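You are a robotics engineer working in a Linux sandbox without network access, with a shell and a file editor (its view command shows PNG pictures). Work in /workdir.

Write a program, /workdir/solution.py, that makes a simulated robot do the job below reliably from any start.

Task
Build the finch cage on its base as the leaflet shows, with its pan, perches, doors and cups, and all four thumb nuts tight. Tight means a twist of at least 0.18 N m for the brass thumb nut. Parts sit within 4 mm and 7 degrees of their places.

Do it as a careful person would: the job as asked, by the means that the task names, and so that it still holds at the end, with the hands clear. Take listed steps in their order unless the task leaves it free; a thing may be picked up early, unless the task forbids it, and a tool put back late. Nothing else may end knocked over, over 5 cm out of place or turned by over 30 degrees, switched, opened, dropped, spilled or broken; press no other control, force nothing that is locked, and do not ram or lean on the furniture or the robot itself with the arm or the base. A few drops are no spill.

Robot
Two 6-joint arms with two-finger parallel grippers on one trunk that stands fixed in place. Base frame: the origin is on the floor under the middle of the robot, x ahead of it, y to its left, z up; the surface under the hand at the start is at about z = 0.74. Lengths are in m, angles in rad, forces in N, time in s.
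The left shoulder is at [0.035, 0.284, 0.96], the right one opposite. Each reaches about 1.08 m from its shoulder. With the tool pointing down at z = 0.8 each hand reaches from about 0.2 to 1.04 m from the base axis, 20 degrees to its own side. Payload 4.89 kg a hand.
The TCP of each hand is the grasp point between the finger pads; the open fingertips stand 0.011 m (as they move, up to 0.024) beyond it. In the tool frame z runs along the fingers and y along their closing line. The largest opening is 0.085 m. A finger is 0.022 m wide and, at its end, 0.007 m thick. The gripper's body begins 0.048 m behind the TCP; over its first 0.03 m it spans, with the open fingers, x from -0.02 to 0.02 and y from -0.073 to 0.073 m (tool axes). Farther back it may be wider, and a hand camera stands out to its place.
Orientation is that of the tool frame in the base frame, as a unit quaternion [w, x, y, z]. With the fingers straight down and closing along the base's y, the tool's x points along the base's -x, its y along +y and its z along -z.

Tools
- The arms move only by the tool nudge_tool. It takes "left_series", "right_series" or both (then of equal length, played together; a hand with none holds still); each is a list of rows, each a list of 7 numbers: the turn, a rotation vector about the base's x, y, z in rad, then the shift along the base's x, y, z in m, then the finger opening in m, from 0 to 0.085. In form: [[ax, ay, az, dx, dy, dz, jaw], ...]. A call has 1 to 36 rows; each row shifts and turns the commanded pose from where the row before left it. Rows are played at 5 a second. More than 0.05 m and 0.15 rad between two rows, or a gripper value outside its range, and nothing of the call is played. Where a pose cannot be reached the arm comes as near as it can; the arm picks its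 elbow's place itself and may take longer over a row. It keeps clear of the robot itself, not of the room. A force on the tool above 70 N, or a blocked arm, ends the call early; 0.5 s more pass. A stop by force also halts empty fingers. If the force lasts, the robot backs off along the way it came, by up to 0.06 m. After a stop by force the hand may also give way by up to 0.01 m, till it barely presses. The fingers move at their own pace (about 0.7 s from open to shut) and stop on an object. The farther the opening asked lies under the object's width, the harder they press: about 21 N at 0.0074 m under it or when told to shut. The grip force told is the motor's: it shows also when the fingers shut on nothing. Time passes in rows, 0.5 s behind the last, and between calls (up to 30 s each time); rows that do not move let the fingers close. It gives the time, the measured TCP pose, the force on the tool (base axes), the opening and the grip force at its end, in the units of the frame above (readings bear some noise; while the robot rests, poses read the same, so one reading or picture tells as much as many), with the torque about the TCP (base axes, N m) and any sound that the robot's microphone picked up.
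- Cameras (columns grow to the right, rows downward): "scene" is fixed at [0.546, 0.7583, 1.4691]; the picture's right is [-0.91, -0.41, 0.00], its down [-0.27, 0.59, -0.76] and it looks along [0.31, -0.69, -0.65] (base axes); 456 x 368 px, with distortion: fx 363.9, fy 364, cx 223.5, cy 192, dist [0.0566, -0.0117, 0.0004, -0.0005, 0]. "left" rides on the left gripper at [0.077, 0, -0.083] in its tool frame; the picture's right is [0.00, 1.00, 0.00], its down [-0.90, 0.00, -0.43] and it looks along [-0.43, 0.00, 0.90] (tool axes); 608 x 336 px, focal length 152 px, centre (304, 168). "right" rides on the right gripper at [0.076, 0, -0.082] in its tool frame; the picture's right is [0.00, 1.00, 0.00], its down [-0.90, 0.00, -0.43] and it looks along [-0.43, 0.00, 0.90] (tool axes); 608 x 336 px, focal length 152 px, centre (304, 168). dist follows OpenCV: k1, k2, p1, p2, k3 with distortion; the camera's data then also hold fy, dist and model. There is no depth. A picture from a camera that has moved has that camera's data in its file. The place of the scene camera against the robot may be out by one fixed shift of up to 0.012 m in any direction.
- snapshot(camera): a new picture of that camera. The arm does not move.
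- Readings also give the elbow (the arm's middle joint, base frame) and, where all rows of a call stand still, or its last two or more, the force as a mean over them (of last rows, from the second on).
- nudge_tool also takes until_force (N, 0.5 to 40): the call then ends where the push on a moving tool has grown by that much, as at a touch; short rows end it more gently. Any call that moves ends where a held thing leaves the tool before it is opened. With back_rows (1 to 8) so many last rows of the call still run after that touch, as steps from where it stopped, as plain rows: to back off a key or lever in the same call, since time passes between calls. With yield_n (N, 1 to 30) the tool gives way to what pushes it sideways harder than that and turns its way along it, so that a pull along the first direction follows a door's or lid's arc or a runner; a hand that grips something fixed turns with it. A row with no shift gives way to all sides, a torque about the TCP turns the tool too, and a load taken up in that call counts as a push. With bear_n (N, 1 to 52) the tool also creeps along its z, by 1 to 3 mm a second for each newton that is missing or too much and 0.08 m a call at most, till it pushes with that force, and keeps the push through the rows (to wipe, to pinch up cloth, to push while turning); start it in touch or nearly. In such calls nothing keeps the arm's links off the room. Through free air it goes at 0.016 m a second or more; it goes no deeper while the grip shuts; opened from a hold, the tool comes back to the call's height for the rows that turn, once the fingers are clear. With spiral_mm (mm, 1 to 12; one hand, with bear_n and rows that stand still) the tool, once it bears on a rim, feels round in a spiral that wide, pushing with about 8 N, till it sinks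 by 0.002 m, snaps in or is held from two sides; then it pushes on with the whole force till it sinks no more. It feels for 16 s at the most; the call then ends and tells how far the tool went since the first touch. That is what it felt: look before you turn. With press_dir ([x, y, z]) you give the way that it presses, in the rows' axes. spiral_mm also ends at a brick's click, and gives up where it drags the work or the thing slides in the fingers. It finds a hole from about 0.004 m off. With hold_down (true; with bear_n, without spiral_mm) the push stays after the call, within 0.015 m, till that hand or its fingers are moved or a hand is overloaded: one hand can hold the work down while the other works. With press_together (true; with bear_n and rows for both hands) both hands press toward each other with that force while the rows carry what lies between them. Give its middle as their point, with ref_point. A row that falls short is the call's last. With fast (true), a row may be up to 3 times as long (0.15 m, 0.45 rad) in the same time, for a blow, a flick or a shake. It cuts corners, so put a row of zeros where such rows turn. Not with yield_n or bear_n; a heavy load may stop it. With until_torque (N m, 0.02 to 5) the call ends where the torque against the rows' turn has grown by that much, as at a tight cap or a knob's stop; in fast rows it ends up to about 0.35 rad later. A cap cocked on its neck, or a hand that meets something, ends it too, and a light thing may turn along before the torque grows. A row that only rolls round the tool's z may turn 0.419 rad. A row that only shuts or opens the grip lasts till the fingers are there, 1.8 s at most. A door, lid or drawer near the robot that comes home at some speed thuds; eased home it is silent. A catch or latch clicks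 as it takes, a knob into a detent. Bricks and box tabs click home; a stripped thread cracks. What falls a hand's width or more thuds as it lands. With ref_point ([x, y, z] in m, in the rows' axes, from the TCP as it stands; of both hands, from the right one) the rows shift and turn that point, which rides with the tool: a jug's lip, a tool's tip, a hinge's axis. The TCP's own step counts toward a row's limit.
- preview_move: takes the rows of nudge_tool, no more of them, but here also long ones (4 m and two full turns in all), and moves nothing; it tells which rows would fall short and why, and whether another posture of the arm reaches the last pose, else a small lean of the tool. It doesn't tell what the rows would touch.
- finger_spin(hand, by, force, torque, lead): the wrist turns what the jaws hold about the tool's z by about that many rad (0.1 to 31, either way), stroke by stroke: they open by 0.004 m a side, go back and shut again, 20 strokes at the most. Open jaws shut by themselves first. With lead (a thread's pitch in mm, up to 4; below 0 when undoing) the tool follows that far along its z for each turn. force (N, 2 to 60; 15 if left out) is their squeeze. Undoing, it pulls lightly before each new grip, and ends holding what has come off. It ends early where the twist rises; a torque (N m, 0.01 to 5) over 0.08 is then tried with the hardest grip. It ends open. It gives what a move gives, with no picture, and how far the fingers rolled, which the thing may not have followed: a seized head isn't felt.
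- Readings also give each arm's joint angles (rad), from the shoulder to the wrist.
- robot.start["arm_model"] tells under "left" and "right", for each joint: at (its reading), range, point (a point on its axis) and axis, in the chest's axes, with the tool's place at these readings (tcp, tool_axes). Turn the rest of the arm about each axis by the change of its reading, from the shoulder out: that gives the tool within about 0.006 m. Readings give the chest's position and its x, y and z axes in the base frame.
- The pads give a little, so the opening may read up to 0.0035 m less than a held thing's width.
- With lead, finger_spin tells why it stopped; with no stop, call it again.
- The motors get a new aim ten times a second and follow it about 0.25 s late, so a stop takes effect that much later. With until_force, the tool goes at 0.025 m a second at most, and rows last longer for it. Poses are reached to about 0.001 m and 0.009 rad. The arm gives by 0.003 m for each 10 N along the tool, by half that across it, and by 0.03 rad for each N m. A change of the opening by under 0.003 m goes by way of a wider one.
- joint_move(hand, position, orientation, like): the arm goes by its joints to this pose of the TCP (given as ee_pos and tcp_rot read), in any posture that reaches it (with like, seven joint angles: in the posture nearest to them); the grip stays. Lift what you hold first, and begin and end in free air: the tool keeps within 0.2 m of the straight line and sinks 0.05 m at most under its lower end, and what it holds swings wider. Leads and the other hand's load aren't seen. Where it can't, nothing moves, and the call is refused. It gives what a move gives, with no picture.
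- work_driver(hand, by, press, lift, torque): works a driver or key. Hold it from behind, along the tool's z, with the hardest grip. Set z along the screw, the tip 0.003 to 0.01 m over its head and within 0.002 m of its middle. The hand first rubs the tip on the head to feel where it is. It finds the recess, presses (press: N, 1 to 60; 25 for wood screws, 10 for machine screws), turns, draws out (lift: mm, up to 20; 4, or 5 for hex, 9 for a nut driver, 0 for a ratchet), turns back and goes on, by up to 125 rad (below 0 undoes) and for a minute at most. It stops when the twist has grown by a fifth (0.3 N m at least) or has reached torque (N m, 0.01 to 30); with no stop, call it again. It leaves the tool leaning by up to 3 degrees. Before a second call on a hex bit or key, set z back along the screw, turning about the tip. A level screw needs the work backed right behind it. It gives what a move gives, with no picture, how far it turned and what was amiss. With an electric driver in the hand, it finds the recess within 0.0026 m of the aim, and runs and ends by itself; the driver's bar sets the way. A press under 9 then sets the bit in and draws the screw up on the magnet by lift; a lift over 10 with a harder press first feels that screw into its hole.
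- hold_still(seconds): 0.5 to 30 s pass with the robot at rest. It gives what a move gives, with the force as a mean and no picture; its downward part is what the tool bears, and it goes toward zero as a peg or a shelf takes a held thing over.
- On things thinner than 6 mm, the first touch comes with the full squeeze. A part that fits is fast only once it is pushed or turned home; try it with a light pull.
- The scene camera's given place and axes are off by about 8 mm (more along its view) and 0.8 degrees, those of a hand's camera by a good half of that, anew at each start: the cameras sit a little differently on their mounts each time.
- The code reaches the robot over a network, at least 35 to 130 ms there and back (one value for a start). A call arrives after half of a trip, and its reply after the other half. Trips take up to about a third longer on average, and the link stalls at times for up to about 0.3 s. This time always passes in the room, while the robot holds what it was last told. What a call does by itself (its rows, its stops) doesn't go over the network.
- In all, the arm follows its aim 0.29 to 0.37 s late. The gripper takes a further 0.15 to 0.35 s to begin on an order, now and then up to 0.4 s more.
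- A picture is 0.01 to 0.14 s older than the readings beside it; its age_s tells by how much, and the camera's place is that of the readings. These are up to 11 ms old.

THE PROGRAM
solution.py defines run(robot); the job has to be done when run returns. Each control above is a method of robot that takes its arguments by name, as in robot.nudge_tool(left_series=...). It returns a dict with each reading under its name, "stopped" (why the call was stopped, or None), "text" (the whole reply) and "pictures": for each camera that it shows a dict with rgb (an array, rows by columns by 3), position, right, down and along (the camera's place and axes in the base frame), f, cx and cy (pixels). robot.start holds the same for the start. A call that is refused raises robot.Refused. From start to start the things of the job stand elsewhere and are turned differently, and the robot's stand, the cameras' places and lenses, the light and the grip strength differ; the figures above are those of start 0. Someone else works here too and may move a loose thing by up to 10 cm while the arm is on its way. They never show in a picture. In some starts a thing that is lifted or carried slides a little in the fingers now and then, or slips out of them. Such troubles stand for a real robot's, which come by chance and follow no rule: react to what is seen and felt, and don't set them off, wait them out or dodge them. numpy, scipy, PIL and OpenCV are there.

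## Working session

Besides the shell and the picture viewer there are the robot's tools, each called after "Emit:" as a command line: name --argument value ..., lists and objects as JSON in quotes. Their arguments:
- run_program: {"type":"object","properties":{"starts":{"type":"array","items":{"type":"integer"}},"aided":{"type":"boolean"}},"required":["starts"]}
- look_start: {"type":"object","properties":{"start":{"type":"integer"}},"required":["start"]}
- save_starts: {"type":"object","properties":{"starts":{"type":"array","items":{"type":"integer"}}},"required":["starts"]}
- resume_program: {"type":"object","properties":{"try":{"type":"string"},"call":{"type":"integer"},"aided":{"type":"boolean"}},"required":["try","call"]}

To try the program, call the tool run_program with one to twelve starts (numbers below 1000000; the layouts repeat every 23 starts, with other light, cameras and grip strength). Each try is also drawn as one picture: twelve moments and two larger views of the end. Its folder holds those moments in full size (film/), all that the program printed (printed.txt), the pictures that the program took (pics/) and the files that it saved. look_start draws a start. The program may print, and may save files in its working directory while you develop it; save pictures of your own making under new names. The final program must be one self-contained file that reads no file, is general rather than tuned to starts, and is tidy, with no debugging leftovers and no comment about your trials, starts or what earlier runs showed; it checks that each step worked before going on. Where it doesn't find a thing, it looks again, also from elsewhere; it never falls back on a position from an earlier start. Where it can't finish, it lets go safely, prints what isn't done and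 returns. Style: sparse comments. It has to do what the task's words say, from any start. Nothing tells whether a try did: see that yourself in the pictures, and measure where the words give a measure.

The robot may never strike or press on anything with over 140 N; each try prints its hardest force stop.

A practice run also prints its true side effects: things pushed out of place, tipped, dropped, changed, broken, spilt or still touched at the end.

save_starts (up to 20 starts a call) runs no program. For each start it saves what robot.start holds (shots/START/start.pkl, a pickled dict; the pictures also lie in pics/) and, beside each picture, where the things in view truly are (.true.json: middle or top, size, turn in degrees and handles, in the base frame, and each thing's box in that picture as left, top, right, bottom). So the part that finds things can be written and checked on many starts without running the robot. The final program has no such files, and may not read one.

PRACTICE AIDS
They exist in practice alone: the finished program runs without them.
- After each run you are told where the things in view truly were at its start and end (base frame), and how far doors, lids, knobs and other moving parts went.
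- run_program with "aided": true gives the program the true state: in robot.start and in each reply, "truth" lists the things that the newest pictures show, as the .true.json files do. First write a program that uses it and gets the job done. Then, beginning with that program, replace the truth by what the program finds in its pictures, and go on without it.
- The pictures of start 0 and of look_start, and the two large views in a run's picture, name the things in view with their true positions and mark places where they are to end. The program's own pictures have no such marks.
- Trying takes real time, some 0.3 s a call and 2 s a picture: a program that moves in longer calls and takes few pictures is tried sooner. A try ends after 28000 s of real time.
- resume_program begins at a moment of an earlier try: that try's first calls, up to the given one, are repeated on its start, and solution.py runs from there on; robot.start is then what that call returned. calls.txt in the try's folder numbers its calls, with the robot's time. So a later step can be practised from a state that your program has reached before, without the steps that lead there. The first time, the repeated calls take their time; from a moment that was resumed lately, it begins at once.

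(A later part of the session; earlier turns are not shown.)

```bash
cd /workdir; cat src/10_geom.py src/20_shape.py src/30_vision.py
```

```text
"""Builds the finch cage in the leaflet's order: pan, posts, back and front, ends,
perches, doors, roof, thumb nuts, cups.

Poses are 4x4 matrices in metres; the parts' shapes are written in millimetres.
"""
import functools
import itertools

import cv2
import numpy as np
from scipy.sparse.csgraph import dijkstra
from scipy.spatial.distance import cdist
from scipy.spatial.transform import Rotation

MM = 0.001
DEG = np.pi / 180
MM_DEG = np.repeat([MM, DEG], 3)
X, Y, Z = np.eye(3)
SIDES = {"left": 1, "right": -1}


# ---------------------------------------------------------------- poses

def unit(v):
    v = np.asarray(v, float)
    return v / (np.linalg.norm(v, axis=-1, keepdims=True) + 1e-12)


def norm(v):
    return np.linalg.norm(v, axis=-1)


def pose(R=None, p=(0, 0, 0)):
    R, p = np.eye(3) if R is None else np.asarray(R), np.asarray(p, float)
    T = np.zeros(np.broadcast_shapes(R.shape[:-2], p.shape[:-1]) + (4, 4))
    T[..., :3, :3], T[..., :3, 3], T[..., 3, 3] = R, p, 1
    return T


def shift(p):
    return pose(None, p)


def mm(x, y, z):
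    return shift(np.array([x, y, z]) * MM)


def turn(v):
    return pose(Rotation.from_rotvec(v).as_matrix())


def rot(axis, degrees):
    return turn(np.multiply.outer(np.asarray(degrees) * DEG, axis))


def twist(x):
    x = np.asarray(x, float)
    return pose(Rotation.from_rotvec(x[..., 3:]).as_matrix(), x[..., :3])


def rotvec(T):
    return Rotation.from_matrix(T[..., :3, :3]).as_rotvec()


def inv(T):
    R = np.swapaxes(T[..., :3, :3], -1, -2)
    return pose(R, -(R @ T[..., :3, 3:])[..., 0])


def at(T):
    return T[..., :3, 3]


def carry(T, points):
    return points @ np.swapaxes(T[..., :3, :3], -1, -2) + T[..., None, :3, 3]


def about(point, T):
    return shift(point) @ T @ shift(-np.asarray(point))


def mirrored(T, side):
    flip = np.array([1.0, side, 1, 1])
    return T * flip * flip[:, None]


def apart(A, B):
    """Distance and angle between two poses."""
    cos = ((A[..., :3, :3] * B[..., :3, :3]).sum((-1, -2)) - 1) / 2
    return norm(at(A) - at(B)), np.arccos(np.clip(cos, -1, 1))


def between(A, B, step, swing):
    """Poses after A up to B, at most step and swing apart."""
    dist, angle = apart(A, B)
    n = int(max(1, np.ceil(dist / step - 1e-6), np.ceil(angle / swing - 1e-6)))
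    t = np.arange(1, n + 1)[:, None] / n
    return pose((turn(t * rotvec(B @ inv(A))) @ A)[:, :3, :3], at(A) + t * (at(B) - at(A)))


def backed(T, distance):
    return T @ shift(-np.multiply.outer(distance, Z))


def tool_axes(along, closing):
    """Tool orientation with the fingers along one direction, closing near the other."""
    z = unit(along)
    x = unit(np.cross(closing, z))
    return np.stack(np.broadcast_arrays(x, np.cross(z, x), z), -1)


DOWN = pose(np.diag([-1.0, 1, -1]))


def leaning(lean, heading=0, roll=0):
    """Tool orientation: fingers down, tipped forward by lean, then headed about the vertical."""
    return rot(Z, heading) @ rot(Y, -np.asarray(lean)) @ rot(Z, roll) @ DOWN


def grid(*axes):
    return np.array(list(itertools.product(*axes)), float)


# ---------------------------------------------------------------- the robot's body

SHOULDER = np.array([0.06, 0.42, 0.96])
UPPER_ARM, FOREARM, WRIST_SIDE, WRIST_OUT, WRIST_TO_TCP = 0.425, 0.392, 0.134, 0.1, 0.242
JOINT_LOW = np.array([-2.9, -1.6, 0.0, -1.12, 0.22, -3.045])
JOINT_HIGH = np.array([2.9, 1.9, 2.8, 4.7, 2.92, 3.045])
CAMERA = pose(np.array([[0, 1, 0], [-0.9025, 0, -0.4307], [-0.4307, 0, 0.9025]]).T, (0.077, 0, -0.083))


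def solve_arm(side, T):
    """Elbow-up joint angles, spare reach, and the elbow and wrist points for tool poses T."""
    flip = np.array([1.0, side, 1])
    R = T[..., :3, :3] * flip * flip[:, None]
    wrist = at(T) * flip - SHOULDER - WRIST_TO_TCP * R[..., 2]
    span = np.maximum(np.hypot(wrist[..., 0], wrist[..., 1]), WRIST_SIDE)
    pan = np.arctan2(wrist[..., 1], wrist[..., 0]) + np.arcsin(WRIST_SIDE / span)
    out = np.stack([np.cos(pan), np.sin(pan), 0 * pan], -1)
    across = np.cross(Z, out)
    B = np.stack([out, across, np.broadcast_to(Z, out.shape)], -2) @ R @ DOWN[:3, :3]
    pitch = np.arctan2(B[..., 0, 2], B[..., 2, 2])
    inner = wrist + WRIST_SIDE * across - WRIST_OUT * (
        np.cos(pitch)[..., None] * out - np.sin(pitch)[..., None] * Z)
    dist = norm(inner)
    bend = np.arccos(np.clip((dist**2 - UPPER_ARM**2 - FOREARM**2) / (2 * UPPER_ARM * FOREARM), -1, 1))
    lift = np.arctan2((inner * out).sum(-1), inner[..., 2]) - np.arctan2(
        FOREARM * np.sin(bend), UPPER_ARM + FOREARM * np.cos(bend))
    elbow = UPPER_ARM * (np.sin(lift)[..., None] * out + np.cos(lift)[..., None] * Z)
    q = np.stack([-pan, lift, bend, lift + bend - pitch, np.arccos(np.clip(B[..., 1, 2], -1, 1)),
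                  np.arctan2(B[..., 1, 0], B[..., 1, 1])], -1)
    points = np.stack([elbow, inner, inner - WRIST_SIDE * across, wrist], -2)
    return q, UPPER_ARM + FOREARM - dist, (points + SHOULDER) * flip


def tool_pose(side, q):
    pan, lift, bend, nod, swing, roll = np.moveaxis(q, -1, 0) / DEG
    T = (shift(SHOULDER) @ rot(Z, -pan) @ rot(Y, lift) @ shift(UPPER_ARM * Z) @ rot(Y, bend) @ shift(FOREARM * Z)
         @ rot(Y, -nod) @ shift((WRIST_OUT, -WRIST_SIDE, 0)) @ rot(X, swing - 90) @ shift(-WRIST_TO_TCP * Z)
         @ rot(Z, roll) @ DOWN)
    return mirrored(T, side)


def fingertip(jaw):
    """How far the fingertips stand beyond the TCP."""
    return np.sqrt(0.057**2 - (jaw / 2 - 0.0054) ** 2) - 0.0325


@functools.cache
def hand_balls(jaw):
    """The gripper and its camera as balls (x, y, z, radius) in the tool frame; pads first."""
    h, tip = jaw / 2 / MM, fingertip(jaw) / MM
    pads = [(x, s * (h + 3.8), tip - z, 3.8) for s in (1, -1) for x in (-7.8, 0, 7.8)
            for z in (3.2, 10, 17, 24, 31)]
    crank = np.array([55 + h / 6, -63 - h * 0.56])
    knuckle = np.array([h + 25.5, tip - 51])
    links = [(x, h + 8, tip - 42, 8) for x in (-11, 0, 11)]
    links += [(x, h + 17, tip - 46, 7.5) for x in (-6, 6)]
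    links += [(x, *(knuckle + t * (crank - knuckle)), 8) for x in (-6, 6) for t in (0, 0.33, 0.66, 1)]
    links += [(x, (h + 21) / 2, (tip - 122) / 2, 10) for x in (-10, 10)]
    links += [(x, -y, z, r) for x, y, z, r in links]
    body = [(0, 20, -88, 31), (0, -20, -88, 31), (0, 0, -112, 43), (0, 0, -145, 43), (0, 0, -180, 44),
            (0, 0, -215, 46), (0, 0, -255, 50), (54, 0, -111, 13), (80, 0, -98.5, 22)]
    return np.array(pads + links + body) * MM


PAD_BALLS = 30
ARM_MIX = np.array([[1 - t, t, 0, 0] for t in np.linspace(0, 1, 8)]
                   + [[0, 1.2, -0.2, 0], [0, 0.5, 0.5, 0], [0, 0, 1.15, -0.15], [0, 0, 0.55, 0.45]])
ARM_RADII = np.array([0.07, 0.055] + [0.048] * 5 + [0.05] * 5)


def moved_balls(T, balls):
    centres = carry(T, balls[..., :3])
    return np.concatenate([centres, np.broadcast_to(balls[..., 3:], centres.shape[:-1] + (1,))], -1)


def gripper_balls(T, jaws):
    sizes, index = np.unique(np.round(jaws, 4), return_inverse=True)
    return moved_balls(T, np.array([hand_balls(jaw) for jaw in sizes])[index.reshape(np.shape(jaws))])


def arm_balls(side, T):
    centres = ARM_MIX @ solve_arm(side, T)[2]
    return np.concatenate([centres, np.broadcast_to(ARM_RADII[:, None], centres.shape[:-1] + (1,))], -1)


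# ---------------------------------------------------------------- shapes

EDGE, WIRE, FLANK = 0, 1, 2
MESH, CLEAR, OPAQUE, BLANKING = -1, 0, 1, 99  # a box hides points up to this share of the way to them


class Shape:
    """Marks that a camera can see (edges, wires, flanks of round bars) and solid boxes."""

    def __init__(self, spacing=6):
        self.spacing = spacing
        self.marks = np.zeros((0, 16))  # point, direction, two face normals, kind, radius, weight, group
        self.boxes = np.zeros((0, 7))  # middle, half sizes, what it hides
        self.spots = np.zeros((0, 3))  # points that show the part's colour
        self.group = 0

    def add(self, points, along, n1, n2, kind, radius, weight):
        rest = [np.broadcast_to(v, points.shape) for v in (along, n1, n2)]
        tail = np.broadcast_to([kind, radius * MM, weight, self.group], (len(points), 4))
        self.marks = np.vstack([self.marks, np.hstack([points * MM, *rest, tail])])

    def line(self, a, b, n1=0, n2=0, kind=EDGE, radius=0, weight=1, count=None):
        a, b = np.array(a, float), np.array(b, float)
        n = count or max(2, int(round(norm(b - a) / self.spacing)))
        self.add(a + (np.arange(n)[:, None] + 0.5) / n * (b - a), unit(b - a), n1, n2, kind, radius, weight)

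    def wire(self, *path, radius, weight=1, count=None):
        for a, b in zip(path, path[1:]):
            self.line(a, b, kind=WIRE, radius=radius, weight=weight, count=count)

    def bar(self, a, b, radius, weight=1):
        for s in (1, -1):
            self.line(a, b, kind=FLANK, radius=s * radius, weight=weight)

    def circle(self, middle, radius, face=Z, wall=1, wire=0, weight=1, count=24):
        """A round rim between a flat face and a wall facing out (1) or in (-1), or a wire ring."""
        u = unit(np.cross(face, X if abs(face[0]) < 0.9 else Y))
        angle = (np.arange(count)[:, None] + 0.5) * 2 * np.pi / count
        out = np.cos(angle) * u + np.sin(angle) * np.cross(face, u)
        normals = (0, 0) if wire else (face, out if wall > 0 else face)
        self.add(middle + radius * out, np.cross(face, out), *normals, WIRE if wire else EDGE, wire, weight)

    def outline(self, xs, ys, zs, weight=1):
        """The twelve edges of a box."""
        spans = np.sort(np.array([xs, ys, zs], float))
        for k, i, j in itertools.product(range(3), (0, 1), (0, 1)):
            u, v = (k + 1) % 3, (k + 2) % 3
            ends = np.zeros((2, 3))
            ends[:, k], ends[:, u], ends[:, v] = spans[k], spans[u, i], spans[v, j]
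            self.line(*ends, np.eye(3)[u] * (2 * i - 1), np.eye(3)[v] * (2 * j - 1), weight=weight)

    def rim(self, hx, hy, z, trim=0, weight=1):
        """A level rectangle of edges, seen from above."""
        for s in (1, -1):
            self.line((s * hx, trim - hy, z), (s * hx, hy - trim, z), Z, Z, weight=weight)
            self.line((trim - hx, s * hy, z), (hx - trim, s * hy, z), Z, Z, weight=weight)

    def solid(self, xs, ys, zs, hides=OPAQUE):
        spans = np.array([xs, ys, zs], float) * MM
        self.boxes = np.vstack([self.boxes, [*spans.mean(1), *np.ptp(spans, axis=1) / 2, hides]])

    def block(self, xs, ys, zs, weight=1):
        self.outline(xs, ys, zs, weight)
        self.solid(xs, ys, zs)

    def paint(self, radius, z, count=10):
        self.spots = np.vstack([self.spots, at(rot(Z, np.arange(count) * 360 / count) @ mm(radius, 0, z))])

    def only(self, group):
        part = Shape()
        part.marks, part.boxes = self.marks[self.marks[:, 15] == group], self.boxes
        return part

    def balls(self, step=0.016):
        """Small balls over the boxes' surfaces, for a part that moves."""
        points = []
        for box in self.boxes:
            half = np.maximum(box[3:6] - 0.0015, 0)
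            cells = grid(*(np.linspace(-h, h, int(np.ceil(2 * h / step)) + 1) for h in half))
            points.append(box[:3] + cells[(abs(cells) >= half - 1e-9).any(1)])
        points = np.vstack(points)
        return np.c_[points, np.full(len(points), 0.0015)]


def both(v):
    return -v, v


def thinned(marks, count):
    return marks[np.unique(np.linspace(0, len(marks) - 1, count).astype(int))]


class Solids:
    """Boxes at poses and loose balls, for clearance and sight lines."""

    def __init__(self, placed, balls=()):
        self.balls = np.reshape(balls, (-1, 4))
        placed = [(boxes, T) for boxes, T in placed if len(boxes)]
        self.frames = np.concatenate([T @ shift(b[:, :3]) for b, T in placed] + [np.zeros((0, 4, 4))])
        boxes = np.vstack([b for b, _ in placed] + [np.zeros((0, 7))])
        self.half, self.hides = boxes[:, 3:6], boxes[:, 6]
        self.back = inv(self.frames)
        self.extent = (abs(self.frames[:, :3, :3]) @ self.half[:, :, None])[..., 0]

    def gaps(self, balls, limit=0.03):
        """Each ball's distance to the nearest solid, counted up to limit."""
        flat = balls.reshape(-1, 4)
        gaps = np.full(len(flat), limit)
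        low = np.ascontiguousarray((flat[:, :3] - flat[:, 3:] - limit).T)
        high = np.ascontiguousarray((flat[:, :3] + flat[:, 3:] + limit).T)
        starts, ends = at(self.frames) - self.extent, at(self.frames) + self.extent
        for k in np.flatnonzero((starts < high.max(1)).all(1) & (ends > low.min(1)).all(1)):
            near = np.flatnonzero((low[2] < ends[k, 2]) & (low[1] < ends[k, 1]) & (high[1] > starts[k, 1]))
            near = near[(low[0, near] < ends[k, 0]) & (high[0, near] > starts[k, 0])]
            if len(near):
                over = abs(carry(self.back[k], flat[near, :3])) - self.half[k]
                dist = norm(np.maximum(over, 0)) + np.minimum(over.max(1), 0)
                gaps[near] = np.minimum(gaps[near], dist - flat[near, 3])
        for k in range(0, len(self.balls), 15):
            group = self.balls[k:k + 15]
            start, end = (group[:, :3] - group[:, 3:]).min(0), (group[:, :3] + group[:, 3:]).max(0)
            near = np.flatnonzero(((low < end[:, None]) & (high > start[:, None])).all(0))
            dist = (cdist(flat[near, :3], group[:, :3]) - group[:, 3]).min(1)
            gaps[near] = np.minimum(gaps[near], dist - flat[near, 3])
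        return gaps.reshape(balls.shape[:-1])

    def hide(self, eye, points):
        opaque = self.hides > CLEAR
        back, half, share = self.back[opaque], self.half[opaque, None] - 0.0004, self.hides[opaque, None]
        start = carry(back, eye[None])
        way = carry(back, points) - start + 1e-12
        a, b = (-half - start) / way, (half - start) / way
        enter, leave = np.minimum(a, b).max(-1), np.maximum(a, b).min(-1)
        hidden = ((enter < leave) & (leave > 0) & (enter < share - 0.002 / norm(points - eye))).any(0)
        return hidden | behind_balls(eye, points, self.balls)


def behind_balls(eye, points, balls):
    balls = balls[norm(balls[:, :3] - eye) > balls[:, 3] + 0.01]
    to_ball, sight = balls[:, :3] - eye, points - eye
    depth = unit(sight) @ to_ball.T
    near_line = (to_ball**2).sum(1) - depth**2 < (balls[:, 3] + 0.001) ** 2
    return (near_line & (depth > 0.012) & (depth < norm(sight)[:, None] + 0.002)).any(1)


# ---------------------------------------------------------------- seeing

TONES = np.array([[0.33, 0.34, 0.33], [1.1, -1.1, 0], [0.55, 0.55, -1.1]], np.float32)
CONTRAST = 0.035
BINS, UNSEEN = 12, -128
COLOURS = {"red": ((0, 1.4, -0.9), 0.15, 0.5), "yellow": ((0, -0.5, 1), 0.08, 0.5), "blue": ((0, -0.5, -1), 0.5, 1.1)}


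class Lens:
    """What is learnt about a hand camera: how it sits on its mount and how it shows the board."""

    def __init__(self):
        self.mount, self.board = np.eye(4), np.zeros(3)


def evenly_sharp(image):
    """Brings the pictures of soft and of crisp cameras to about the same sharpness."""
    grey = image.mean(2)
    fine, coarse = (np.hypot(*np.gradient(g)) for g in (grey, cv2.GaussianBlur(grey, (0, 0), 1.5)))
    strong = coarse >= np.quantile(coarse, 0.99)
    gain = np.clip(8 * (2 * coarse[strong].mean() / (fine[strong].mean() + 1e-6) - 1), -0.3, 2.6)
    image = image + float(gain) * (image - cv2.GaussianBlur(image, (0, 0), 0.9))
    return np.maximum(cv2.GaussianBlur(image, (0, 0), 0.5), -10)


def halved(maps):
    maps = np.maximum(maps[..., :-1:2], maps[..., 1::2])
    return np.maximum(maps[..., :-1:2, :], maps[..., 1::2, :])


class View:
    """One picture of a hand camera, with the robot's balls that may hide things in it."""

    def __init__(self, picture, lens, balls):
        self.lens = lens
        axes = Rotation.from_matrix(np.array([picture[k] for k in ("right", "down", "along")]).T)
        self.given = pose(axes.as_matrix(), picture["position"])
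        self.balls = balls[carry(inv(self.given), balls[:, :3])[:, 2] > 0]
        self.f, self.centre = picture["f"], np.array([picture["cx"], picture["cy"]]) - 0.5
        self.rgb = np.asarray(picture["rgb"])
        self.size = np.array(self.rgb.shape[1::-1])
        self.tones = np.log(evenly_sharp(self.rgb.astype(np.float32)) + 40) @ TONES.T
        self.maps = {}

    @property
    def T(self):
        return self.given @ self.lens.mount

    def pixels(self, local):
        return self.centre + self.f * local[..., :2] / np.maximum(local[..., 2:], 1e-3)

    def project(self, points):
        return self.pixels(carry(inv(self.T), points))

    def rays(self, uv):
        uv = np.asarray(uv, float)
        return unit(np.concatenate([(uv - self.centre) / self.f, np.ones_like(uv[..., :1])], -1)) @ self.T[:3, :3].T

    def inside(self, uv, border=3):
        return ((uv > border) & (uv < self.size - 1 - border)).all(-1)

    def sees(self, points, solids=None):
        eye = at(self.T)
        seen = self.inside(self.project(points))
        seen[seen] = ~behind_balls(eye, points[seen], self.balls)
        if solids and seen.any():
            seen[seen] = ~solids.hide(eye, points[seen])
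        return seen

    def sample(self, image, uv):
        uv = uv.astype(np.float32)
        return cv2.remap(image, uv[..., 0], uv[..., 1], cv2.INTER_CUBIC, borderMode=cv2.BORDER_REPLICATE)

    def clear(self):
        """Where the robot does not cover the picture, in cells of 4 pixels."""
        cells = np.stack(np.meshgrid(*map(np.arange, self.size // 4)), -1) * 4 + 1.5
        seen = self.sees(at(self.T) + self.rays(cells.reshape(-1, 2))).reshape(cells.shape[:2])
        return cv2.morphologyEx(seen.astype(np.uint8), cv2.MORPH_OPEN, np.ones((3, 3)))

    def lines(self):
        """How much of an edge (0) or a wire (1) lies in each cell of 2 pixels, for each direction."""
        maps = []
        taps = grid(range(-4, 5), range(-4, 5)).reshape(9, 9, 2)[..., ::-1]
        for angle in np.arange(BINS) * np.pi / BINS:
            n = np.array([np.cos(angle), np.sin(angle)])
            u, v = taps @ n, taps @ [-n[1], n[0]]
            kernel = u * np.exp(-u**2 / (2 * 0.6**2) - v**2 / (2 * 1.8**2))
            slope = cv2.filter2D(self.tones, -1, (kernel / (kernel * u).sum()).astype(np.float32))
            a, b = (cv2.warpAffine(slope, np.c_[np.eye(2), s * n], self.size.tolist()) for s in both(1.1))
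            power = np.maximum(np.array([slope * slope, -a * b]) @ np.ones(3, np.float32), 0)
            maps.append(halved((255 * power / (power + CONTRAST**2)).astype(np.uint8)))
        return np.stack(maps, 1)

    def evidence(self, cell):
        """Blurred lines in cells of so many pixels, less the clutter around them."""
        if cell not in self.maps:
            maps = self.lines
            while maps.shape[-1] * cell > self.size[0]:
                maps = halved(maps)
            maps = np.array([[cv2.GaussianBlur(m, (0, 0), 0.6) for m in group] for group in maps], np.float32)
            clutter = np.array([cv2.GaussianBlur(m, (0, 0), 2) for m in maps.mean(1)])
            maps = ((maps - 0.6 * clutter[:, None]) / 2.01).astype(np.int8).reshape(2 * BINS, *maps.shape[2:])
            clear = cv2.resize(self.clear, maps.shape[:0:-1], interpolation=cv2.INTER_NEAREST)
            maps[:, np.pad(clear[1:-1, 1:-1], 1) == 0] = UNSEEN
            self.maps[cell] = maps
        return self.maps[cell]

    def cue(self, name):
        """How much each pixel looks like mesh, or like a colour set against the board's own."""
        if name not in self.maps:
            if name == "mesh":
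                wires = np.array([cv2.GaussianBlur(m, (0, 0), 2.5) for m in self.lines[WIRE]])
                crossing = np.max([np.minimum(wires, np.roll(wires, k, 0)).max(0) for k in (4, 5, 6)], 0)
                value = cv2.resize(crossing, self.size.tolist()) / 70 - 0.1
            else:
                weights, low, high = COLOURS[name]
                value = ((self.tones - self.lens.board) @ weights - low) / (high - low)
            self.maps[name] = (255 * np.clip(value, 0, 1)).astype(np.uint8)
        return self.maps[name]


def trace(view, marks, T):
    """Where marks fall in the picture if T takes them to the camera's frame: pixels, normals,
    half widths and whether they face the camera."""
    R = np.swapaxes(T[..., :3, :3], -1, -2)
    points, along = carry(T, marks[:, :3]), marks[:, 3:6] @ R
    side = np.cross(along, unit(points))
    facing = (((marks[:, 6:9] @ R) * points).sum(-1) <= 0) | (((marks[:, 9:12] @ R) * points).sum(-1) <= 0)
    facing &= (norm(side) > 0.25) & (points[..., 2] > 0.015)
    side = unit(side)
    uv, flank = view.pixels(points), view.pixels(points + side * marks[:, 13:14])
    normal = unit(side[..., :2])
    width = abs(((flank - uv) * normal).sum(-1))
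    return np.where(marks[:, 12:13] == FLANK, flank, uv), normal, width, facing


def shown(view, shape, T, placed=()):
    """The marks of a shape at T that this view can show."""
    points = carry(T, shape.marks[:, :3])
    points = points + unit(at(view.T) - points) * abs(shape.marks[:, 13:14]) * 2
    seen = trace(view, shape.marks, inv(view.T) @ T)[3]
    seen[seen] = view.sees(points[seen], Solids([(shape.boxes, T), *placed]))
    return shape.marks[seen]


def profiles(view, marks, T, offsets):
    """How much each mark looks like itself at these pixel offsets across it."""
    uv, normal, width, _ = trace(view, marks, T)
    wire = marks[:, 12:13] == WIRE

    def slope(extra, aside):
        middle = uv + aside * normal[:, ::-1] * (1, -1)
        a, b = (view.sample(view.tones, middle[:, None] + normal[:, None] * (offsets + extra + s)[..., None])
                for s in both(0.5))
        return b - a

    half = np.hypot(width, 0.8)[:, None] * wire
    a, b, c, d = (slope(extra, aside) for extra in both(half) for aside in both(1.2))
    crosswise = np.minimum(*(np.where(wire, -1, 1) * (p * q).sum(-1) for p, q in ((a, d), (b, c))))
    flanks = np.sqrt(np.maximum((a * b).sum(-1), 0) * np.maximum((c * d).sum(-1), 0))
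    return uv, normal, np.sqrt(np.maximum(crosswise, np.clip(width[:, None] - 1, 0, 0.5) * flanks))


def peaks(view, marks, T, reach, keep=4):
    """The best few places across each mark: their offsets and strengths (0 to 1)."""
    offsets = np.arange(-reach - 0.5, reach + 0.75, 0.5)
    uv, normal, curve = profiles(view, marks, T, offsets)
    before, mid, after = curve[:, :-2], curve[:, 1:-1], curve[:, 2:]
    where = offsets[1:-1] + np.clip(0.25 * (after - before) / (2 * mid - before - after + 1e-9), -0.3, 0.3)
    strength = np.where((mid > before) & (mid >= after), mid, 0)
    best = np.argsort(-strength, 1)[:, :keep]
    strength = np.take_along_axis(strength, best, 1)
    strength = strength**2 / (strength**2 + CONTRAST**2) * np.sqrt(strength / (strength[:, :1] + 1e-9))
    return uv, normal, np.take_along_axis(where, best, 1), strength


def align(sights, slack, reaches):
    """Fits parameters, each expected within its slack of zero, so that marks lie on what the
    pictures show. A sight is (view, function from parameters to marks and their camera-frame pose)."""
    x = np.zeros(len(slack))
    for reach in reaches if sights else ():
        rows = []
        for view, model in sights:
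            marks, T = model(x * slack)
            uv, normal, where, strength = peaks(view, marks, T, reach)
            moves = [((trace(view, *model((x + step) * slack))[0] - uv) * normal).sum(1) / 0.01
                     for step in 0.01 * np.eye(len(x))]
            rows.append((np.array(moves).T, where, strength, marks[:, 14]))
        J, where, strength, weight = (np.concatenate(column) for column in zip(*rows))
        dx = np.zeros(len(x))
        for sigma in np.geomspace(0.55 * reach, max(0.2 * reach, 0.35), 10):
            odds = strength * np.exp(-0.5 * ((where - (J @ dx)[:, None]) / sigma) ** 2)
            total = odds.sum(1) + 1e-9
            w = weight * total / (total + 0.25) / (2 * sigma) ** 2
            information = (J.T * w) @ J + np.eye(len(x))
            dx = np.linalg.solve(information, (J.T * w) @ ((odds * where).sum(1) / total) - x)
        x = x + dx
    return x * slack


def agreement(views, shape, T, placed=()):
    """The share of the visible marks that the pictures show within a pixel or so."""
    found = total = 0
    for view in views:
        marks = shown(view, shape, T, placed)
        if len(marks):
            _, _, where, strength = peaks(view, marks, inv(view.T) @ T, 2)
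            found += marks[:, 14] @ (strength * np.exp(-0.5 * (where / 0.7) ** 2)).max(1)
            total += marks[:, 14].sum()
    return found / max(total, 0.25 * shape.marks[:, 14].sum())


def refine(views, shape, T, slack, reaches, placed, pivot):
    """Improves the pose T. Slack is in mm and degrees along the axes of the pose pivot."""
    rest = inv(pivot) @ T
    sights = []
    for view in views:
        marks, lead = shown(view, shape, T, placed), inv(view.T) @ pivot
        if len(marks):
            sights.append((view, lambda x, marks=marks, lead=lead: (marks, lead @ twist(x) @ rest)))
    return pivot @ twist(align(sights, np.array(slack) * MM_DEG, reaches)) @ rest


def likeness(views, marks, poses, cell):
    """A quick score for many poses at once."""
    if len(poses) > 1000:
        return np.concatenate([likeness(views, marks, poses[i:i + 1000], cell) for i in range(0, len(poses), 1000)])
    marks = marks.astype(np.float32)
    points, along, n1, n2 = (marks[:, k:k + 3].T for k in (0, 3, 6, 9))
    layer, flank = np.int32(BINS) * (marks[:, 12] == WIRE), marks[:, 13] * (marks[:, 12] == FLANK)
    found = total = 0
    for view in views:
        maps, f, centre = view.evidence(cell), view.f / cell, ((view.centre + 0.5) / cell).tolist()
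        T = inv(view.T) @ poses
        eye, T = at(inv(T)).astype(np.float32), T.astype(np.float32)
        x, y, z = (T[:, k, :3] @ points + T[:, k, 3:] for k in range(3))
        dx, dy, dz = (T[:, k, :3] @ along for k in range(3))
        nx, ny = y * dz - z * dy, z * dx - x * dz
        if flank.any():
            out = flank / (np.sqrt(nx * nx + ny * ny) + 1e-9)
            x, y = x + out * nx, y + out * ny
        scale = float(f) / np.maximum(z, 1e-3)
        u = np.clip(x * scale + centre[0], 0, maps.shape[2] - 1).astype(np.int32)
        v = np.clip(y * scale + centre[1], 0, maps.shape[1] - 1).astype(np.int32)
        direction = (np.arctan2(ny, nx) * (BINS / np.pi) + (BINS + 0.5)).astype(np.int32) % BINS
        value = maps.take(((layer + direction) * maps.shape[1] + v) * maps.shape[2] + u)
        facing = (eye @ n1 >= (points * n1).sum(0)) | (eye @ n2 >= (points * n2).sum(0))
        seen = facing & (value != UNSEEN)
        found = found + (seen * value) @ marks[:, 14]
        total = total + 0.6 * (seen @ marks[:, 14]) + 0.4 * (facing @ marks[:, 14])
    return found / np.maximum(total, 1) / 127


def climb(judge, poses, middle, jitter, random, cells, keep):
    """Lets the most promising poses wander to where judge(poses, cell) likes them better. Jitter
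    is the first step in mm and degrees along the world's axes. Gives poses and scores, best first."""
    scores = judge(poses, cells[0])
    for k, cell in enumerate(cells):
        poses = poses[np.argsort(-scores)[:20 * keep]]
        crowding = np.tril(cdist(*[at(poses @ middle)] * 2) < 0.02, -1).sum(1)
        poses = poses[crowding < max(2, 0.4 * keep * 0.7**k)][:max(4, int(keep * 0.7**k))]
        steps = random.normal(size=(len(poses) * 40, 6)) * jitter * MM_DEG * 0.7**k
        steps[::40] = 0
        poses = np.repeat(poses, 40, 0)
        poses = about(at(poses @ middle), twist(steps)) @ poses
        scores = judge(poses, cell)
        best = scores.reshape(-1, 40).argmax(1) + np.arange(0, len(poses), 40)
        poses, scores = poses[best], scores[best]
    order = np.argsort(-scores)
    return poses[order], scores[order]


def vote(views, cue, points, solids=None):
    """The mean of a cue over the pictures of each point, near pictures counting most."""
    found = total = np.zeros(points.shape[:-1])
    for view in views:
        uv = view.project(points)
        u, v = np.moveaxis(np.clip(uv + 0.5, 0, view.size - 1).astype(int), -1, 0)
        weight = view.clear[v // 4, u // 4] * view.inside(uv) * (0.3 / np.maximum(norm(points - at(view.T)), 0.2)) ** 4
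        if solids:
            weight[weight > 0] *= ~solids.hide(at(view.T), points[weight > 0])
        found, total = found + weight * view.cue(cue)[v, u] / 255, total + weight
    return found / (total + 0.15)
```

```bash
cd /workdir; cat src/40_parts.py src/41_grips.py src/42_kinds.py
```

```text
# ---------------------------------------------------------------- the kit
# The cage's frame lies on the work board under the middle of the base, x towards the leaflet.

TABLE, PAN_FLOOR, RECESS, RAIL, POST_TOP, ROOF_TOP, ROD_TOP = -12, 6, 29.7, 33.7, 174, 182, 191
ROD_X, ROD_Y = 65, 100
BRACKET_X, BRACKET_Z, DOOR_X, DOOR_Z, RING_Y, RING_Z = 44.5, 92.5, 45, 6.5, 27, 75.5
OUTLINE, DETAIL, TELLTALE = 0, 1, 2


def fixture_shape():
    s = Shape(12)
    s.rim(48, 83, 33, trim=4)
    s.rim(83, 118, 33, trim=33)
    s.line((-245, -435, 0), (-245, 435, 0), Z, Z, weight=0.6)
    s.line((-83, -78, 23), (-83, 78, 23), -X, -X)
    for a in both(1):
        s.line((-240, a * 440, 0), (200, a * 440, 0), Z, Z, weight=0.6)
        s.line((-83, a * 83, 9), (-83, a * 83, 21), -X, -X)
        for b in both(1):
            x, y = a * ROD_X, b * ROD_Y
            s.wire((x, y, 40), (x, y, 180), radius=2.5, weight=1.5)
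            s.line((a * 83, b * 91, 29), (a * 83, b * 115, 29), Z, Z)
            s.line((a * 56, b * 118, 29), (a * 80, b * 118, 29), Z, Z)
            s.solid((x - 2.5, x + 2.5), (y - 2.5, y + 2.5), (RECESS, ROD_TOP))
            s.solid((a * 63, a * 95), (b * 98, b * 130), (0, 7))
            s.solid((-131 + a * 53, -131 + a * 68), (b * 353, b * 377), (0, 26))
            s.solid((-131 + a * 39, -109 + a * 39), (269 + b * 24, 269 + b * 39), (0, 21))
            s.solid((2, 8), (b * (256 + 31 * a) - 3, b * (256 + 31 * a) + 3), (0, 16), CLEAR)
            s.solid((119 + a * 38, 143 + a * 38), (333 + b * 88, 333 + b * 103), (0, 26))
            s.solid((-137 + a * 32.5, -110 + a * 32.5), (-265 + b * 36, -265 + b * 44), (0, 17), CLEAR)
        s.solid((a * 48, a * 83), both(88), (0, RAIL))
        s.solid(both(53), (a * 83, a * 118), (0, RAIL))
        s.solid(both(83), (a * 83, a * 118), (0, RECESS))
    s.solid(both(83), both(83), (0, 8))
    s.solid((-245, 245), both(440), (-60, 0))
    s.solid((-270, 600), (-1200, 590), (-90, TABLE))
    s.solid((-520, 600), both(1200), (-200, -70), CLEAR)
    return s


def leaflet_shape():
    s = Shape(14)
    s.rim(150, 210, 0)
    s.solid(both(150), both(210), (-4, 0))
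    s.solid((-150, 60), both(200), (-140, -4))
    return s


def pan_shape():
    s = Shape(8)
    s.block((-2.5, 0), both(80), (0, 22.5))
    s.block((-21, -2.5), both(11), (4, 22))
    s.wire((123.6, -72, 10.8), (123.6, 72, 10.8), radius=0.9)
    for a in both(1):
        s.wire((2, a * 78.8, 10.8), (116, a * 78.8, 10.8), radius=0.9)
    s.solid((0, 125), both(80), (0, 12), CLEAR)
    return s


def post_shape():
    s = Shape(10)
    s.outline(both(9.8), both(9.8), (0, 144))
    s.solid(both(10), both(10), (0, 144))
    for out in (X, Y, -X, -Y):
        s.line(9.3 * out + 6 * Z, 9.3 * out + 136 * Z, out, out, kind=WIRE, radius=2.2)
    return s


def panel_shape(width, mesh_from=3):
    """A mesh panel standing on z = 0, its outer face towards +y."""
    s = Shape(9)
    x = width / 2 - 1.5
    s.wire((-x, 0, 1.5), (x, 0, 1.5), (x, 0, 136.5), (-x, 0, 136.5), (-x, 0, 1.5), radius=1.5)
    s.solid(both(width / 2), both(1.5), (0, 138), MESH)
    s.group = DETAIL
    xs = 12.7 * np.arange(-int(x / 12.7), int(x / 12.7) + 1)
    zs = [z for z in 69 + 12.7 * np.arange(-5, 6) if z > mesh_from]
    for x in xs:
        s.wire((x, 0.5, zs[0]), (x, 0.5, zs[-1]), radius=0.45, weight=0.5, count=len(zs) - 1)
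    for z in zs:
        s.wire((xs[0], -0.5, z), (xs[-1], -0.5, z), radius=0.45, weight=0.5, count=len(xs) - 1)
    s.group, s.spacing = TELLTALE, 5
    return s


def back_shape(mesh_from=3):
    s = panel_shape(188, mesh_from)
    for x in both(BRACKET_X):
        s.line((x - 6, -13.7, 91.5), (x + 6, -13.7, 91.5))
        for a in both(1):
            s.wire((x + a * 10, -2, 103.5), (x + a * 10, -13.5, 103.5), radius=0.6)
        s.solid((x - 10.5, x + 10.5), (-13.5, -1.5), (91, 104), CLEAR)
    return s


def front_shape():
    s = back_shape(mesh_from=60)
    s.spacing = 8
    for x in both(DOOR_X):
        s.wire((x - 20, 0, 11), (x + 20, 0, 11), radius=1.2)
        s.wire((x - 20, 0, 56.5), (x + 20, 0, 56.5), radius=1.2)
        for a in both(1):
            for edge in (25.9, 34.3):
                s.line((x + a * edge, 7.5, 5), (x + a * edge, 7.5, 48))
            s.solid((x + a * 25.9, x + a * 34.3), (1.5, 9), (0, 61))
    return s


def end_shape():
    s = panel_shape(118)
    s.circle(np.array([0, RING_Y, RING_Z]), 19.5, wire=0.9)
    for x in both(5):
        s.wire((x, -1.5, 61), (x, -1.5, 74), radius=0.9)
    s.solid(both(20), (1.5, 47.5), (RING_Z - 1.5, RING_Z + 1.5), CLEAR)
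    return s


def door_shape():
    s = Shape(6)
    s.wire((-28.8, 0, 1.2), (28.8, 0, 1.2), (28.8, 0, 58.8), (-28.8, 0, 58.8), (-28.8, 0, 1.2), radius=1.2)
    s.solid(both(30), both(1.2), (0, 60), MESH)
    s.group = DETAIL
    for k in 9.5 * np.arange(-2.5, 3):
        s.wire((k, 0, 6.25), (k, 0, 53.75), radius=0.5, weight=0.5, count=5)
        s.wire((-23.75, 0, 30 + k), (23.75, 0, 30 + k), radius=0.5, weight=0.5, count=5)
    s.group = TELLTALE
    s.spacing = 4
    s.block(both(6.7), (1.2, 20.6), (35.6, 51.7))
    s.spots = grid(both(4), (3, 12), (38, 50)) * MM
    return s


def perch_shape():
    s = Shape(7)
    s.bar(-61.5 * X, 61.5 * X, 5)
    s.group = TELLTALE
    for a in both(1):
        s.circle(a * 61.5 * X, 5, a * X, weight=1.5, count=10)
    s.solid(both(61.5), both(5), both(5), CLEAR)
    s.group = DETAIL
    s.wire(-58 * X, 58 * X, radius=4.8, weight=0.5)
    return s


def roof_shape():
    s = Shape(11)
    s.rim(76, 112, 7)
    s.rim(53.5, 88.5, 7)
    s.bar((0, -29, 41.5), (0, 29, 41.5), 6.7)
    s.solid(both(6.7), both(29), (35, 48))
    s.solid(both(54), both(89), (0, 5), MESH)
    s.group = DETAIL
    for a in both(1):
        s.line((a * 76, -110, 0), (a * 76, 110, 0), a * X, a * X, weight=0.5)
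        s.line((-74, a * 112, 0), (74, a * 112, 0), a * Y, a * Y, weight=0.5)
        s.wire((0, a * 38, 8), (0, a * 38, 36), radius=1.3)
        s.solid((a * 53.5, a * 76), both(112), (0, 7))
        s.solid(both(54), (a * 88.5, a * 112), (0, 7))
        s.solid(both(1.5), (a * 29, a * 39.5), (5, 43), CLEAR)
        for b in both(1):
            s.circle(np.array([a * ROD_X, b * ROD_Y, 7]), 2.9, wall=-1, count=8)
    return s


def nut_shape():
    s = Shape(3)
    s.circle(14 * Z, 12.7)
    s.circle(4.2 * Z, 12.7, -Z)
    s.bar(4.2 * Z, 14 * Z, 12.7)
    s.group = TELLTALE
    s.circle(14 * Z, 2.6, wall=-1, weight=1.5, count=8)
    s.circle(0 * Z, 3, -Z, wall=-1, count=8)
    s.circle(0 * Z, 7, -Z, count=12)
    s.bar(0 * Z, 4.2 * Z, 7)
    s.paint(11, 5)
    s.paint(11, 13)
    s.solid(both(5), both(5), (0, 4.2))
    for hx, hy in ((12.3, 5), (9.4, 9.4), (5, 12.3)):
        s.solid(both(hx), both(hy), (4.2, 14))
    return s


def cup_shape():
    s = Shape(4)
    s.circle(38 * Z, 22.3, weight=1.5)
    s.circle(38 * Z, 18.5, wall=-1)
    s.bar(22 * Z, 34 * Z, 20.3)
    s.bar(1 * Z, 17 * Z, 14.3)
    s.circle(0.3 * Z, 13.7, -Z, count=16)
    s.circle(20.3 * Z, 19.8, -Z, weight=0.5, count=16)
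    s.paint(19.5, 37, 16)
    s.paint(10, 24, 6)
    s.solid(both(22), both(22), (20, 38), CLEAR)
    s.solid(both(15), both(15), (0, 20), CLEAR)
    for hx, hy in ((19, 9), (15, 15), (9, 19)):
        s.solid(both(hx), both(hy), (22, 36))
    return s


FIXTURE, LEAFLET = fixture_shape(), leaflet_shape()
LEAFLET_POSE = mm(174.6, 0, 136) @ rot(Y, -60)


# ---------------------------------------------------------------- ways to hold the parts

PAD = 11  # half the side of the square at a pad's tip
APPROACH = 0.05
NUT_WIDTH = 0.0256
GRIP = np.dtype([("tool", float, (4, 4)), ("held", float, (4, 4)), ("width", float), ("opening", float),
                 ("cost", float), ("firm", bool), ("flat", bool)])


def pinches(point, down, closing, width, swings, best=0, cost=0, gaps=(7, 3.5), skews=(0,), floor=True, firm=True,
            flat=True):
    """Grips that come along `down`, swung about the closing line. With floor, the pads end at the
    point; without, they are centred on it. A skewed grip straightens the part as it lifts, from
    `tool` to `held`. Only firm grips serve for building; in flat ones the part cannot rock."""
    swing, flip, gap, skew = grid(swings, (0, 180), gaps, skews).T
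    reach = PAD * (abs(np.sin(swing * DEG)) + abs(np.cos(swing * DEG))) * floor
    grips = np.zeros(len(swing), GRIP)
    grips["held"] = (shift((point - reach[:, None] * down) * MM) @ rot(closing, swing) @ pose(tool_axes(down, closing))
                     @ rot(Z, flip) @ mm(0, 0, PAD + 3 * (not floor) - fingertip(width * MM) / MM))
    grips["tool"] = about((point - 6 * down) * MM, rot(np.cross(down, closing), skew)) @ grips["held"]
    grips["width"], grips["opening"], grips["firm"], grips["flat"] = width * MM, (width + 2 * gap) * MM, firm, flat
    grips["cost"] = cost + ((swing - best) / 60) ** 2 + (skew / 22) ** 2 + 0.15 * (gaps[0] - gap)
    return grips


def edge_pinches(width, height):
    grips = []
    for inward, half, length in ((-Z, height / 2, width), (Z, height / 2, width),
                                 (X, width / 2, height), (-X, width / 2, height)):
        for along in (-0.33, 0, 0.33):
            edge = height / 2 * Z - half * inward + along * length * np.cross(inward, Y)
            for depth, skews, cost in ((22, (0,), 0), (13, range(-36, 37, 12), 0.4)):
                grips.append(pinches(edge + depth * inward, inward, Y, 3, np.linspace(-90, 90, 9), gaps=(9,),
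                                     cost=cost + abs(along), skews=skews, firm=inward[2] < 0))
    return grips


def pan_grips():
    return [pinches((x, 0, 2.5), -Z, Y, 24, (-15, 0, 15)) for x in (-15, -18)]


def post_grips():
    swings = [0, *range(15, 51, 5), *range(60, 136, 15)]
    return [pinches(z * Z, -Z, Y, 20, swings, best=35, cost=abs(z - 110) / 60, floor=False, firm=z > 80)
            for z in (25, 95, 110, 125, 135)] + [
        pinches((-8, 0, z), -X, Y, 20, range(-60, 46, 15), best=-45, cost=0.5, firm=z > 80) for z in (25, 95, 125)]


def bracket_grips():
    return [pinches((x, -3, 99), Y, X, 21.3, (-63, -57, -50, -40, -20, 0, 30), best=-50) for x in both(BRACKET_X)]


def front_grips():
    return [pinches((0, 2.7, z), -Y, X, 38.2, (-30, 0, 20, 35, 45, 55, 62), best=40, gaps=(6,)) for z in (36, 42)]


def end_grips():
    return [pinches((0, 12, RING_Z), -Y, X, 40.8, range(-45, 46, 15), cost=1, firm=False, flat=False)]


def door_grips():
    knob = [pinches((0, 4, 44), -Y, closing, width, range(-60, 61, 15), best=35 * closing[0], firm=closing[0])
            for closing, width in ((X, 14), (Z, 17))]
    return knob + [pinches(8 * Y + 30 * Z + k * np.cross(closing, Y), Y, closing, 60, range(-90, 91, 15),
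                           cost=abs(k) / 30, firm=False, flat=False) for closing in (X, Z) for k in (-15, 0, 15)]


def perch_grips():
    return [pinches((x, 0, -depth), -Z, Y, 10, range(-40, 41, 10), cost=abs(x) / 60 + (depth < 5), firm=abs(x) < 40)
            for x in (0, 15, 30, 45) for depth in (10, 3.9)]


def roof_grips():
    return [pinches(41.5 * Z, R @ -Z, R @ X, 15.6, range(-60, 61, 12), cost=(1 - R[2, 2]), floor=False, gaps=(8,),
                    flat=False) for R in rot(Y, range(0, 61, 12))[:, :3, :3]]


def nut_grips():
    width, swings = NUT_WIDTH / MM, (0, 15, 30, 40, 50)
    grips = [pinches(z * Z, -Z, Y, width, swings, cost=0.3 * z) for z in (1.8, 4.5)]
    grips.append(pinches(12.2 * Z, Z, Y, width, swings, firm=False))
    for swing, depth, aside in grid(range(0, 136, 15), (4, 8), (-6, 0, 6)):
        side, _, up = rot(Y, swing)[:3, :3].T
        grips.append(pinches(9 * Z + aside * side - depth * up, -up, Y, width, (0,), gaps=(5,), firm=swing < 100,
                             cost=3.5 - depth / 8 + abs(aside) / 12))
    return grips


def cup_grips():
    return [pinches(z * Z, -Z, Y, width, swings, floor=False, firm=z > 20, cost=z < 20, flat=False)
            for z, width, swings in ((39, 43, range(0, 106, 15)), (6, 28.6, range(90, 181, 15)))]


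class Kind:
    """A sort of part. Rests are the ways it can lie: (turn, height of its middle, play in tilt and
    height, share). Twins are the turns that leave it the same, lookalikes those that only keep its
    outline. Racks are the work board's holders for it."""

    def __init__(self, name, shape, middle, rests, grips, twins=(), lookalikes=(), cue=None, racks=()):
        self.name, self.shape, self.rests, self.cue, self.racks = name, shape, rests, cue, racks
        self.middle = mm(*middle)
        self.balls = shape.balls()
        self.size = norm(self.balls[:, :3] - at(self.middle)).max()
        self.twins, self.lookalikes = (about(at(self.middle), np.array([np.eye(4), *turns]))
                                       for turns in (twins, lookalikes))
        levers = norm(np.cross(np.eye(3)[:, None], self.balls[:, :3] - at(self.middle))).max(1)
        self.play = np.r_[1, 1, 1, np.minimum(0.06 / levers, 3)]  # mm and degrees that move it about a mm
        groups = [OUTLINE] if len(lookalikes) else [OUTLINE, TELLTALE]
        self.outline = thinned(shape.marks[np.isin(shape.marks[:, 15], groups)], 48)
        self.grips, itself = np.concatenate(grips), Solids([(shape.boxes, np.eye(4))])
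        for distance in (0, 0.012, 0.025):
            gaps = itself.gaps(gripper_balls(backed(self.grips["tool"], distance), self.grips["opening"]))
            self.grips = self.grips[spare_room(gaps) > 0]

    def centre(self, T):
        return at(T @ self.middle)

    def points(self, T):
        return carry(T, thinned(self.shape.marks, 24)[:, :3])

    def unlike(self, T, U):
        """How far the part's outline at one pose strays from that at the other."""
        marks = self.shape.marks[self.shape.marks[:, 15] == OUTLINE]
        moved = carry(inv(U) @ T, marks[:, :3])
        nearest = marks[cdist(moved, marks[:, :3]).argmin(1)]
        away = moved - nearest[:, :3]
        return np.maximum(norm(np.cross(away, nearest[:, 3:6])), norm(away) - 0.004).max()

    def wobble(self, T):
        """How free the part's height and tilt are: hardly, if it sits squarely on a flat side."""
        return 0.1 if any(not tilt and norm(R[2, :3] - T[2, :3]) < 0.05 for R, _, tilt, *_ in self.rests) else 1

    def oddness(self, T):
        """How much more evidence it takes to believe in this pose than in the part's usual one."""
        return (self.rests[0][0] is LEVEL) * (min(norm(T[2, :3] - Z), 0.03) + 0.06 * (T[2, 2] < 0.1))

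    def resting(self, cage, xy, random, rests):
        """Random poses from these rests with the middle over these points."""
        turns, *numbers = zip(*rests)
        height, tilt, play, share = np.array(numbers, float)
        pick = random.choice(len(share), len(xy), p=share / share.sum())
        a, b, c, d = random.uniform(-1, 1, (4, len(xy)))
        tipped = rot(Z, 180 * a) @ rot(X, tilt[pick] * b) @ rot(Z, 180 * c) @ np.array(turns)[pick]
        return shift(ground(cage, xy, height[pick] + play[pick] * d)) @ tipped @ inv(self.middle)


def spare_room(gaps, reserve=1):
    """From the gaps of a hand's balls: the room around it, or 0 where it does not fit."""
    pads, rest = gaps[..., :PAD_BALLS].min(-1), gaps[..., PAD_BALLS:].min(-1)
    return np.where((pads > 0.002 * (reserve - 0.9)) & (rest > 0.0005 + 0.0025 * reserve), rest, 0)


LEVEL, FACE_DOWN, FACE_UP = np.eye(4), rot(X, -90), rot(X, 90)
FLIPS = [rot(axis, 180) for axis in (X, Y, Z)]
ALL_ROUND = range(15, 360, 15)
PANEL_RESTS = [(LEVEL, 69, 5, 0, 1), (FACE_DOWN, 16, 16, 10, 2)]
CUP_RESTS = [(LEVEL, 19, 0, 0, 1), (rot(X, 73), 19, 3, 2, 4), (FLIPS[0], 19, 0, 0, 0.5)]
NUT_RESTS = [(LEVEL, 9.1, 0, 0, 1), (FLIPS[0], 4.9, 0, 0, 1), (LEVEL, 11, 95, 5, 1)]

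PAN = Kind("pan", pan_shape(), (52, 0, 11), [(LEVEL, 11, 0, 0, 1), (LEVEL, 18, 14, 7, 1)], pan_grips())
POST = Kind("post", post_shape(), (0, 0, 72),
            [(LEVEL, 72, 0, 0, 1), (FACE_DOWN, 10, 0, 0, 1), (FACE_DOWN, 22, 18, 12, 1)], post_grips(),
            twins=rot(Z, [90, 180, 270]))
BACK = Kind("back", back_shape(), (0, 0, 69), PANEL_RESTS, bracket_grips() + edge_pinches(188, 138),
            lookalikes=FLIPS, cue="mesh", racks=[mm(169.5, 333, 0) @ rot(Z, -90) @ rot(X, 2)])
FRONT = Kind("front", front_shape(), (0, 0, 69), PANEL_RESTS, front_grips() + bracket_grips() + edge_pinches(188, 138),
             lookalikes=FLIPS, cue="mesh", racks=[mm(95, 333, 0) @ rot(Z, 90) @ rot(X, -2)])
END = Kind("end", end_shape(), (0, 0, 69),
           [(FACE_DOWN, 40, 44, 12, 6), (rot(X, -58), 38, 2, 3, 1), (rot(X, -50), 45, 2, 3, 1),
            (FACE_UP, 10, 12, 9, 1), (LEVEL, 69, 8, 1, 1)],
           end_grips() + edge_pinches(118, 138), lookalikes=FLIPS, cue="mesh",
           racks=[mm(-131, 365 * s, 0) @ rot(Z, 90 - 90 * s) for s in both(1)])
DOOR = Kind("door", door_shape(), (0, 0, 30),
            [(FACE_DOWN, 21, 1, 1, 2), (rot(X, -60), 16, 2, 1, 2), (FACE_DOWN, 18, 50, 8, 5),
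             (FACE_UP, 2, 1, 1, 1), (LEVEL, 30, 5, 1, 1)], door_grips(),
            lookalikes=[a @ b for a in (LEVEL, FLIPS[2]) for b in rot(Y, [0, 90, 180, 270])][1:], cue="red")
PERCH = Kind("perch", perch_shape(), (0, 0, 0), [(LEVEL, 5, 0, 0, 1), (LEVEL, 15, 20, 9, 1)], perch_grips(),
             twins=[a @ b for a in (LEVEL, FLIPS[2]) for b in rot(X, [0, *ALL_ROUND])][1:],
             racks=[mm(x, -265, 17) @ rot(Z, 90) for x in (-156, -91)])
ROOF = Kind("roof", roof_shape(), (0, 0, 7), [(LEVEL, 7, 0, 0, 2), (LEVEL, 18, 12, 10, 1)], roof_grips(),
            twins=FLIPS[2:], cue="mesh")
NUT = Kind("thumb nut", nut_shape(), (0, 0, 9.1), NUT_RESTS, nut_grips(), rot(Z, ALL_ROUND), FLIPS[:1], "yellow")
SEED_CUP = Kind("yellow cup", cup_shape(), (0, 0, 19), CUP_RESTS, cup_grips(), rot(Z, ALL_ROUND), cue="yellow")
WATER_CUP = Kind("blue cup", cup_shape(), (0, 0, 19), CUP_RESTS, cup_grips(), rot(Z, ALL_ROUND), cue="blue")
KIT = {PAN: 1, POST: 4, FRONT: 1, BACK: 1, PERCH: 2, ROOF: 1, DOOR: 2, END: 2, SEED_CUP: 1, WATER_CUP: 1, NUT: 4}


class Part:
    def __init__(self, kind):
        self.kind, self.T, self.built = kind, None, False
        self.fell_from = None
        self.misses = []  # tool poses at which taking it failed


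class Seat:
    """A part's place in the cage's frame. The part waits at `hover` before the mouth, goes in along `way`
    over `run` mm and is surely caught after `catch` mm. The mouth is felt for in steps of `slop` mm, sooner
    along y than along x by the factor `bias`. A nut still stands proud by its `thread` when it is in."""

    def __init__(self, name, kind, T, run, slop=1, catch=10, way=-Z, hover=(0, 0, 22), bias=1, host=None, thread=0):
        self.name, self.kind, self.T, self.way, self.host = name, kind, T, way, host
        self.run, self.slop, self.catch = run * MM, slop * MM, catch * MM
        self.hover = np.array(hover) * MM - self.run * way
        spots = sorted(grid(range(-2, 3), range(-2, 3)), key=lambda spot: norm(spot * (bias, 1)))
        self.probes = self.slop * np.array(spots[:3] + spots[:1] + spots[3:13])
        self.thread = self.proud = thread * MM
        self.part, self.done = None, False

    def vacate(self):
        part, self.part, self.proud = self.part, None, self.thread
        part.built, part.fell_from = False, part.kind.centre(part.T)


def leaflet():
    """The steps in their order, each a list of seats that may be filled in any order."""
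    def pair(name, kind, place, *entry, **more):
        return [Seat(name.format(side), kind, place(s), *entry, **more) for side, s in SIDES.items()]

    rows, wall = (("rear", ROD_X), ("front", -ROD_X)), POST_TOP - RAIL
    front = Seat("front", FRONT, mm(-ROD_X, 0, RAIL) @ rot(Z, 90), wall, 1.2, hover=(0, 0, 30), bias=0.7)
    return [
        [Seat("pan", PAN, mm(-83, 0, PAN_FLOOR + 1.3), 125, 1.5, 14, way=unit(X - 0.022 * Z), hover=(-12, 0, 15))],
        *[pair(row + " {} post", POST, lambda s: mm(x, s * ROD_Y, RECESS), ROD_TOP - RECESS, 1.5, 16) for row, x in rows],
        [Seat("back", BACK, mm(ROD_X, 0, RAIL) @ rot(Z, -90), wall, 1.2, hover=(-8, 0, 30), bias=0.7)],
        [front],
        pair("{} end", END, lambda s: mm(0, s * ROD_Y, RAIL) @ rot(Z, 90 - 90 * s), wall, 1.2,
             hover=(0, 0, 30), bias=1.4),
        pair("{} perch", PERCH, lambda s: mm(0, s * BRACKET_X, RAIL + BRACKET_Z + 5), 46, 1.5, 12),
        pair("{} door", DOOR, lambda s: front.T @ mm(s * DOOR_X, 4.2, DOOR_Z), 57, 1.1, 13,
             hover=(-55, 0, 15), bias=1.8, host=front),
        [Seat("roof", ROOF, mm(0, 0, POST_TOP), ROD_TOP - POST_TOP, 1.2)],
        *[pair(row + " {} thumb nut", NUT, lambda s: mm(x, s * ROD_Y, ROOF_TOP), 3, thread=6.2) for row, x in rows],
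        *[[Seat(kind.name, kind, mm(0, s * (ROD_Y + RING_Y), 89), 21, 2.5, hover=(0, 22 * s, 10))]
          for kind, s in ((SEED_CUP, 1), (WATER_CUP, -1))]]
```

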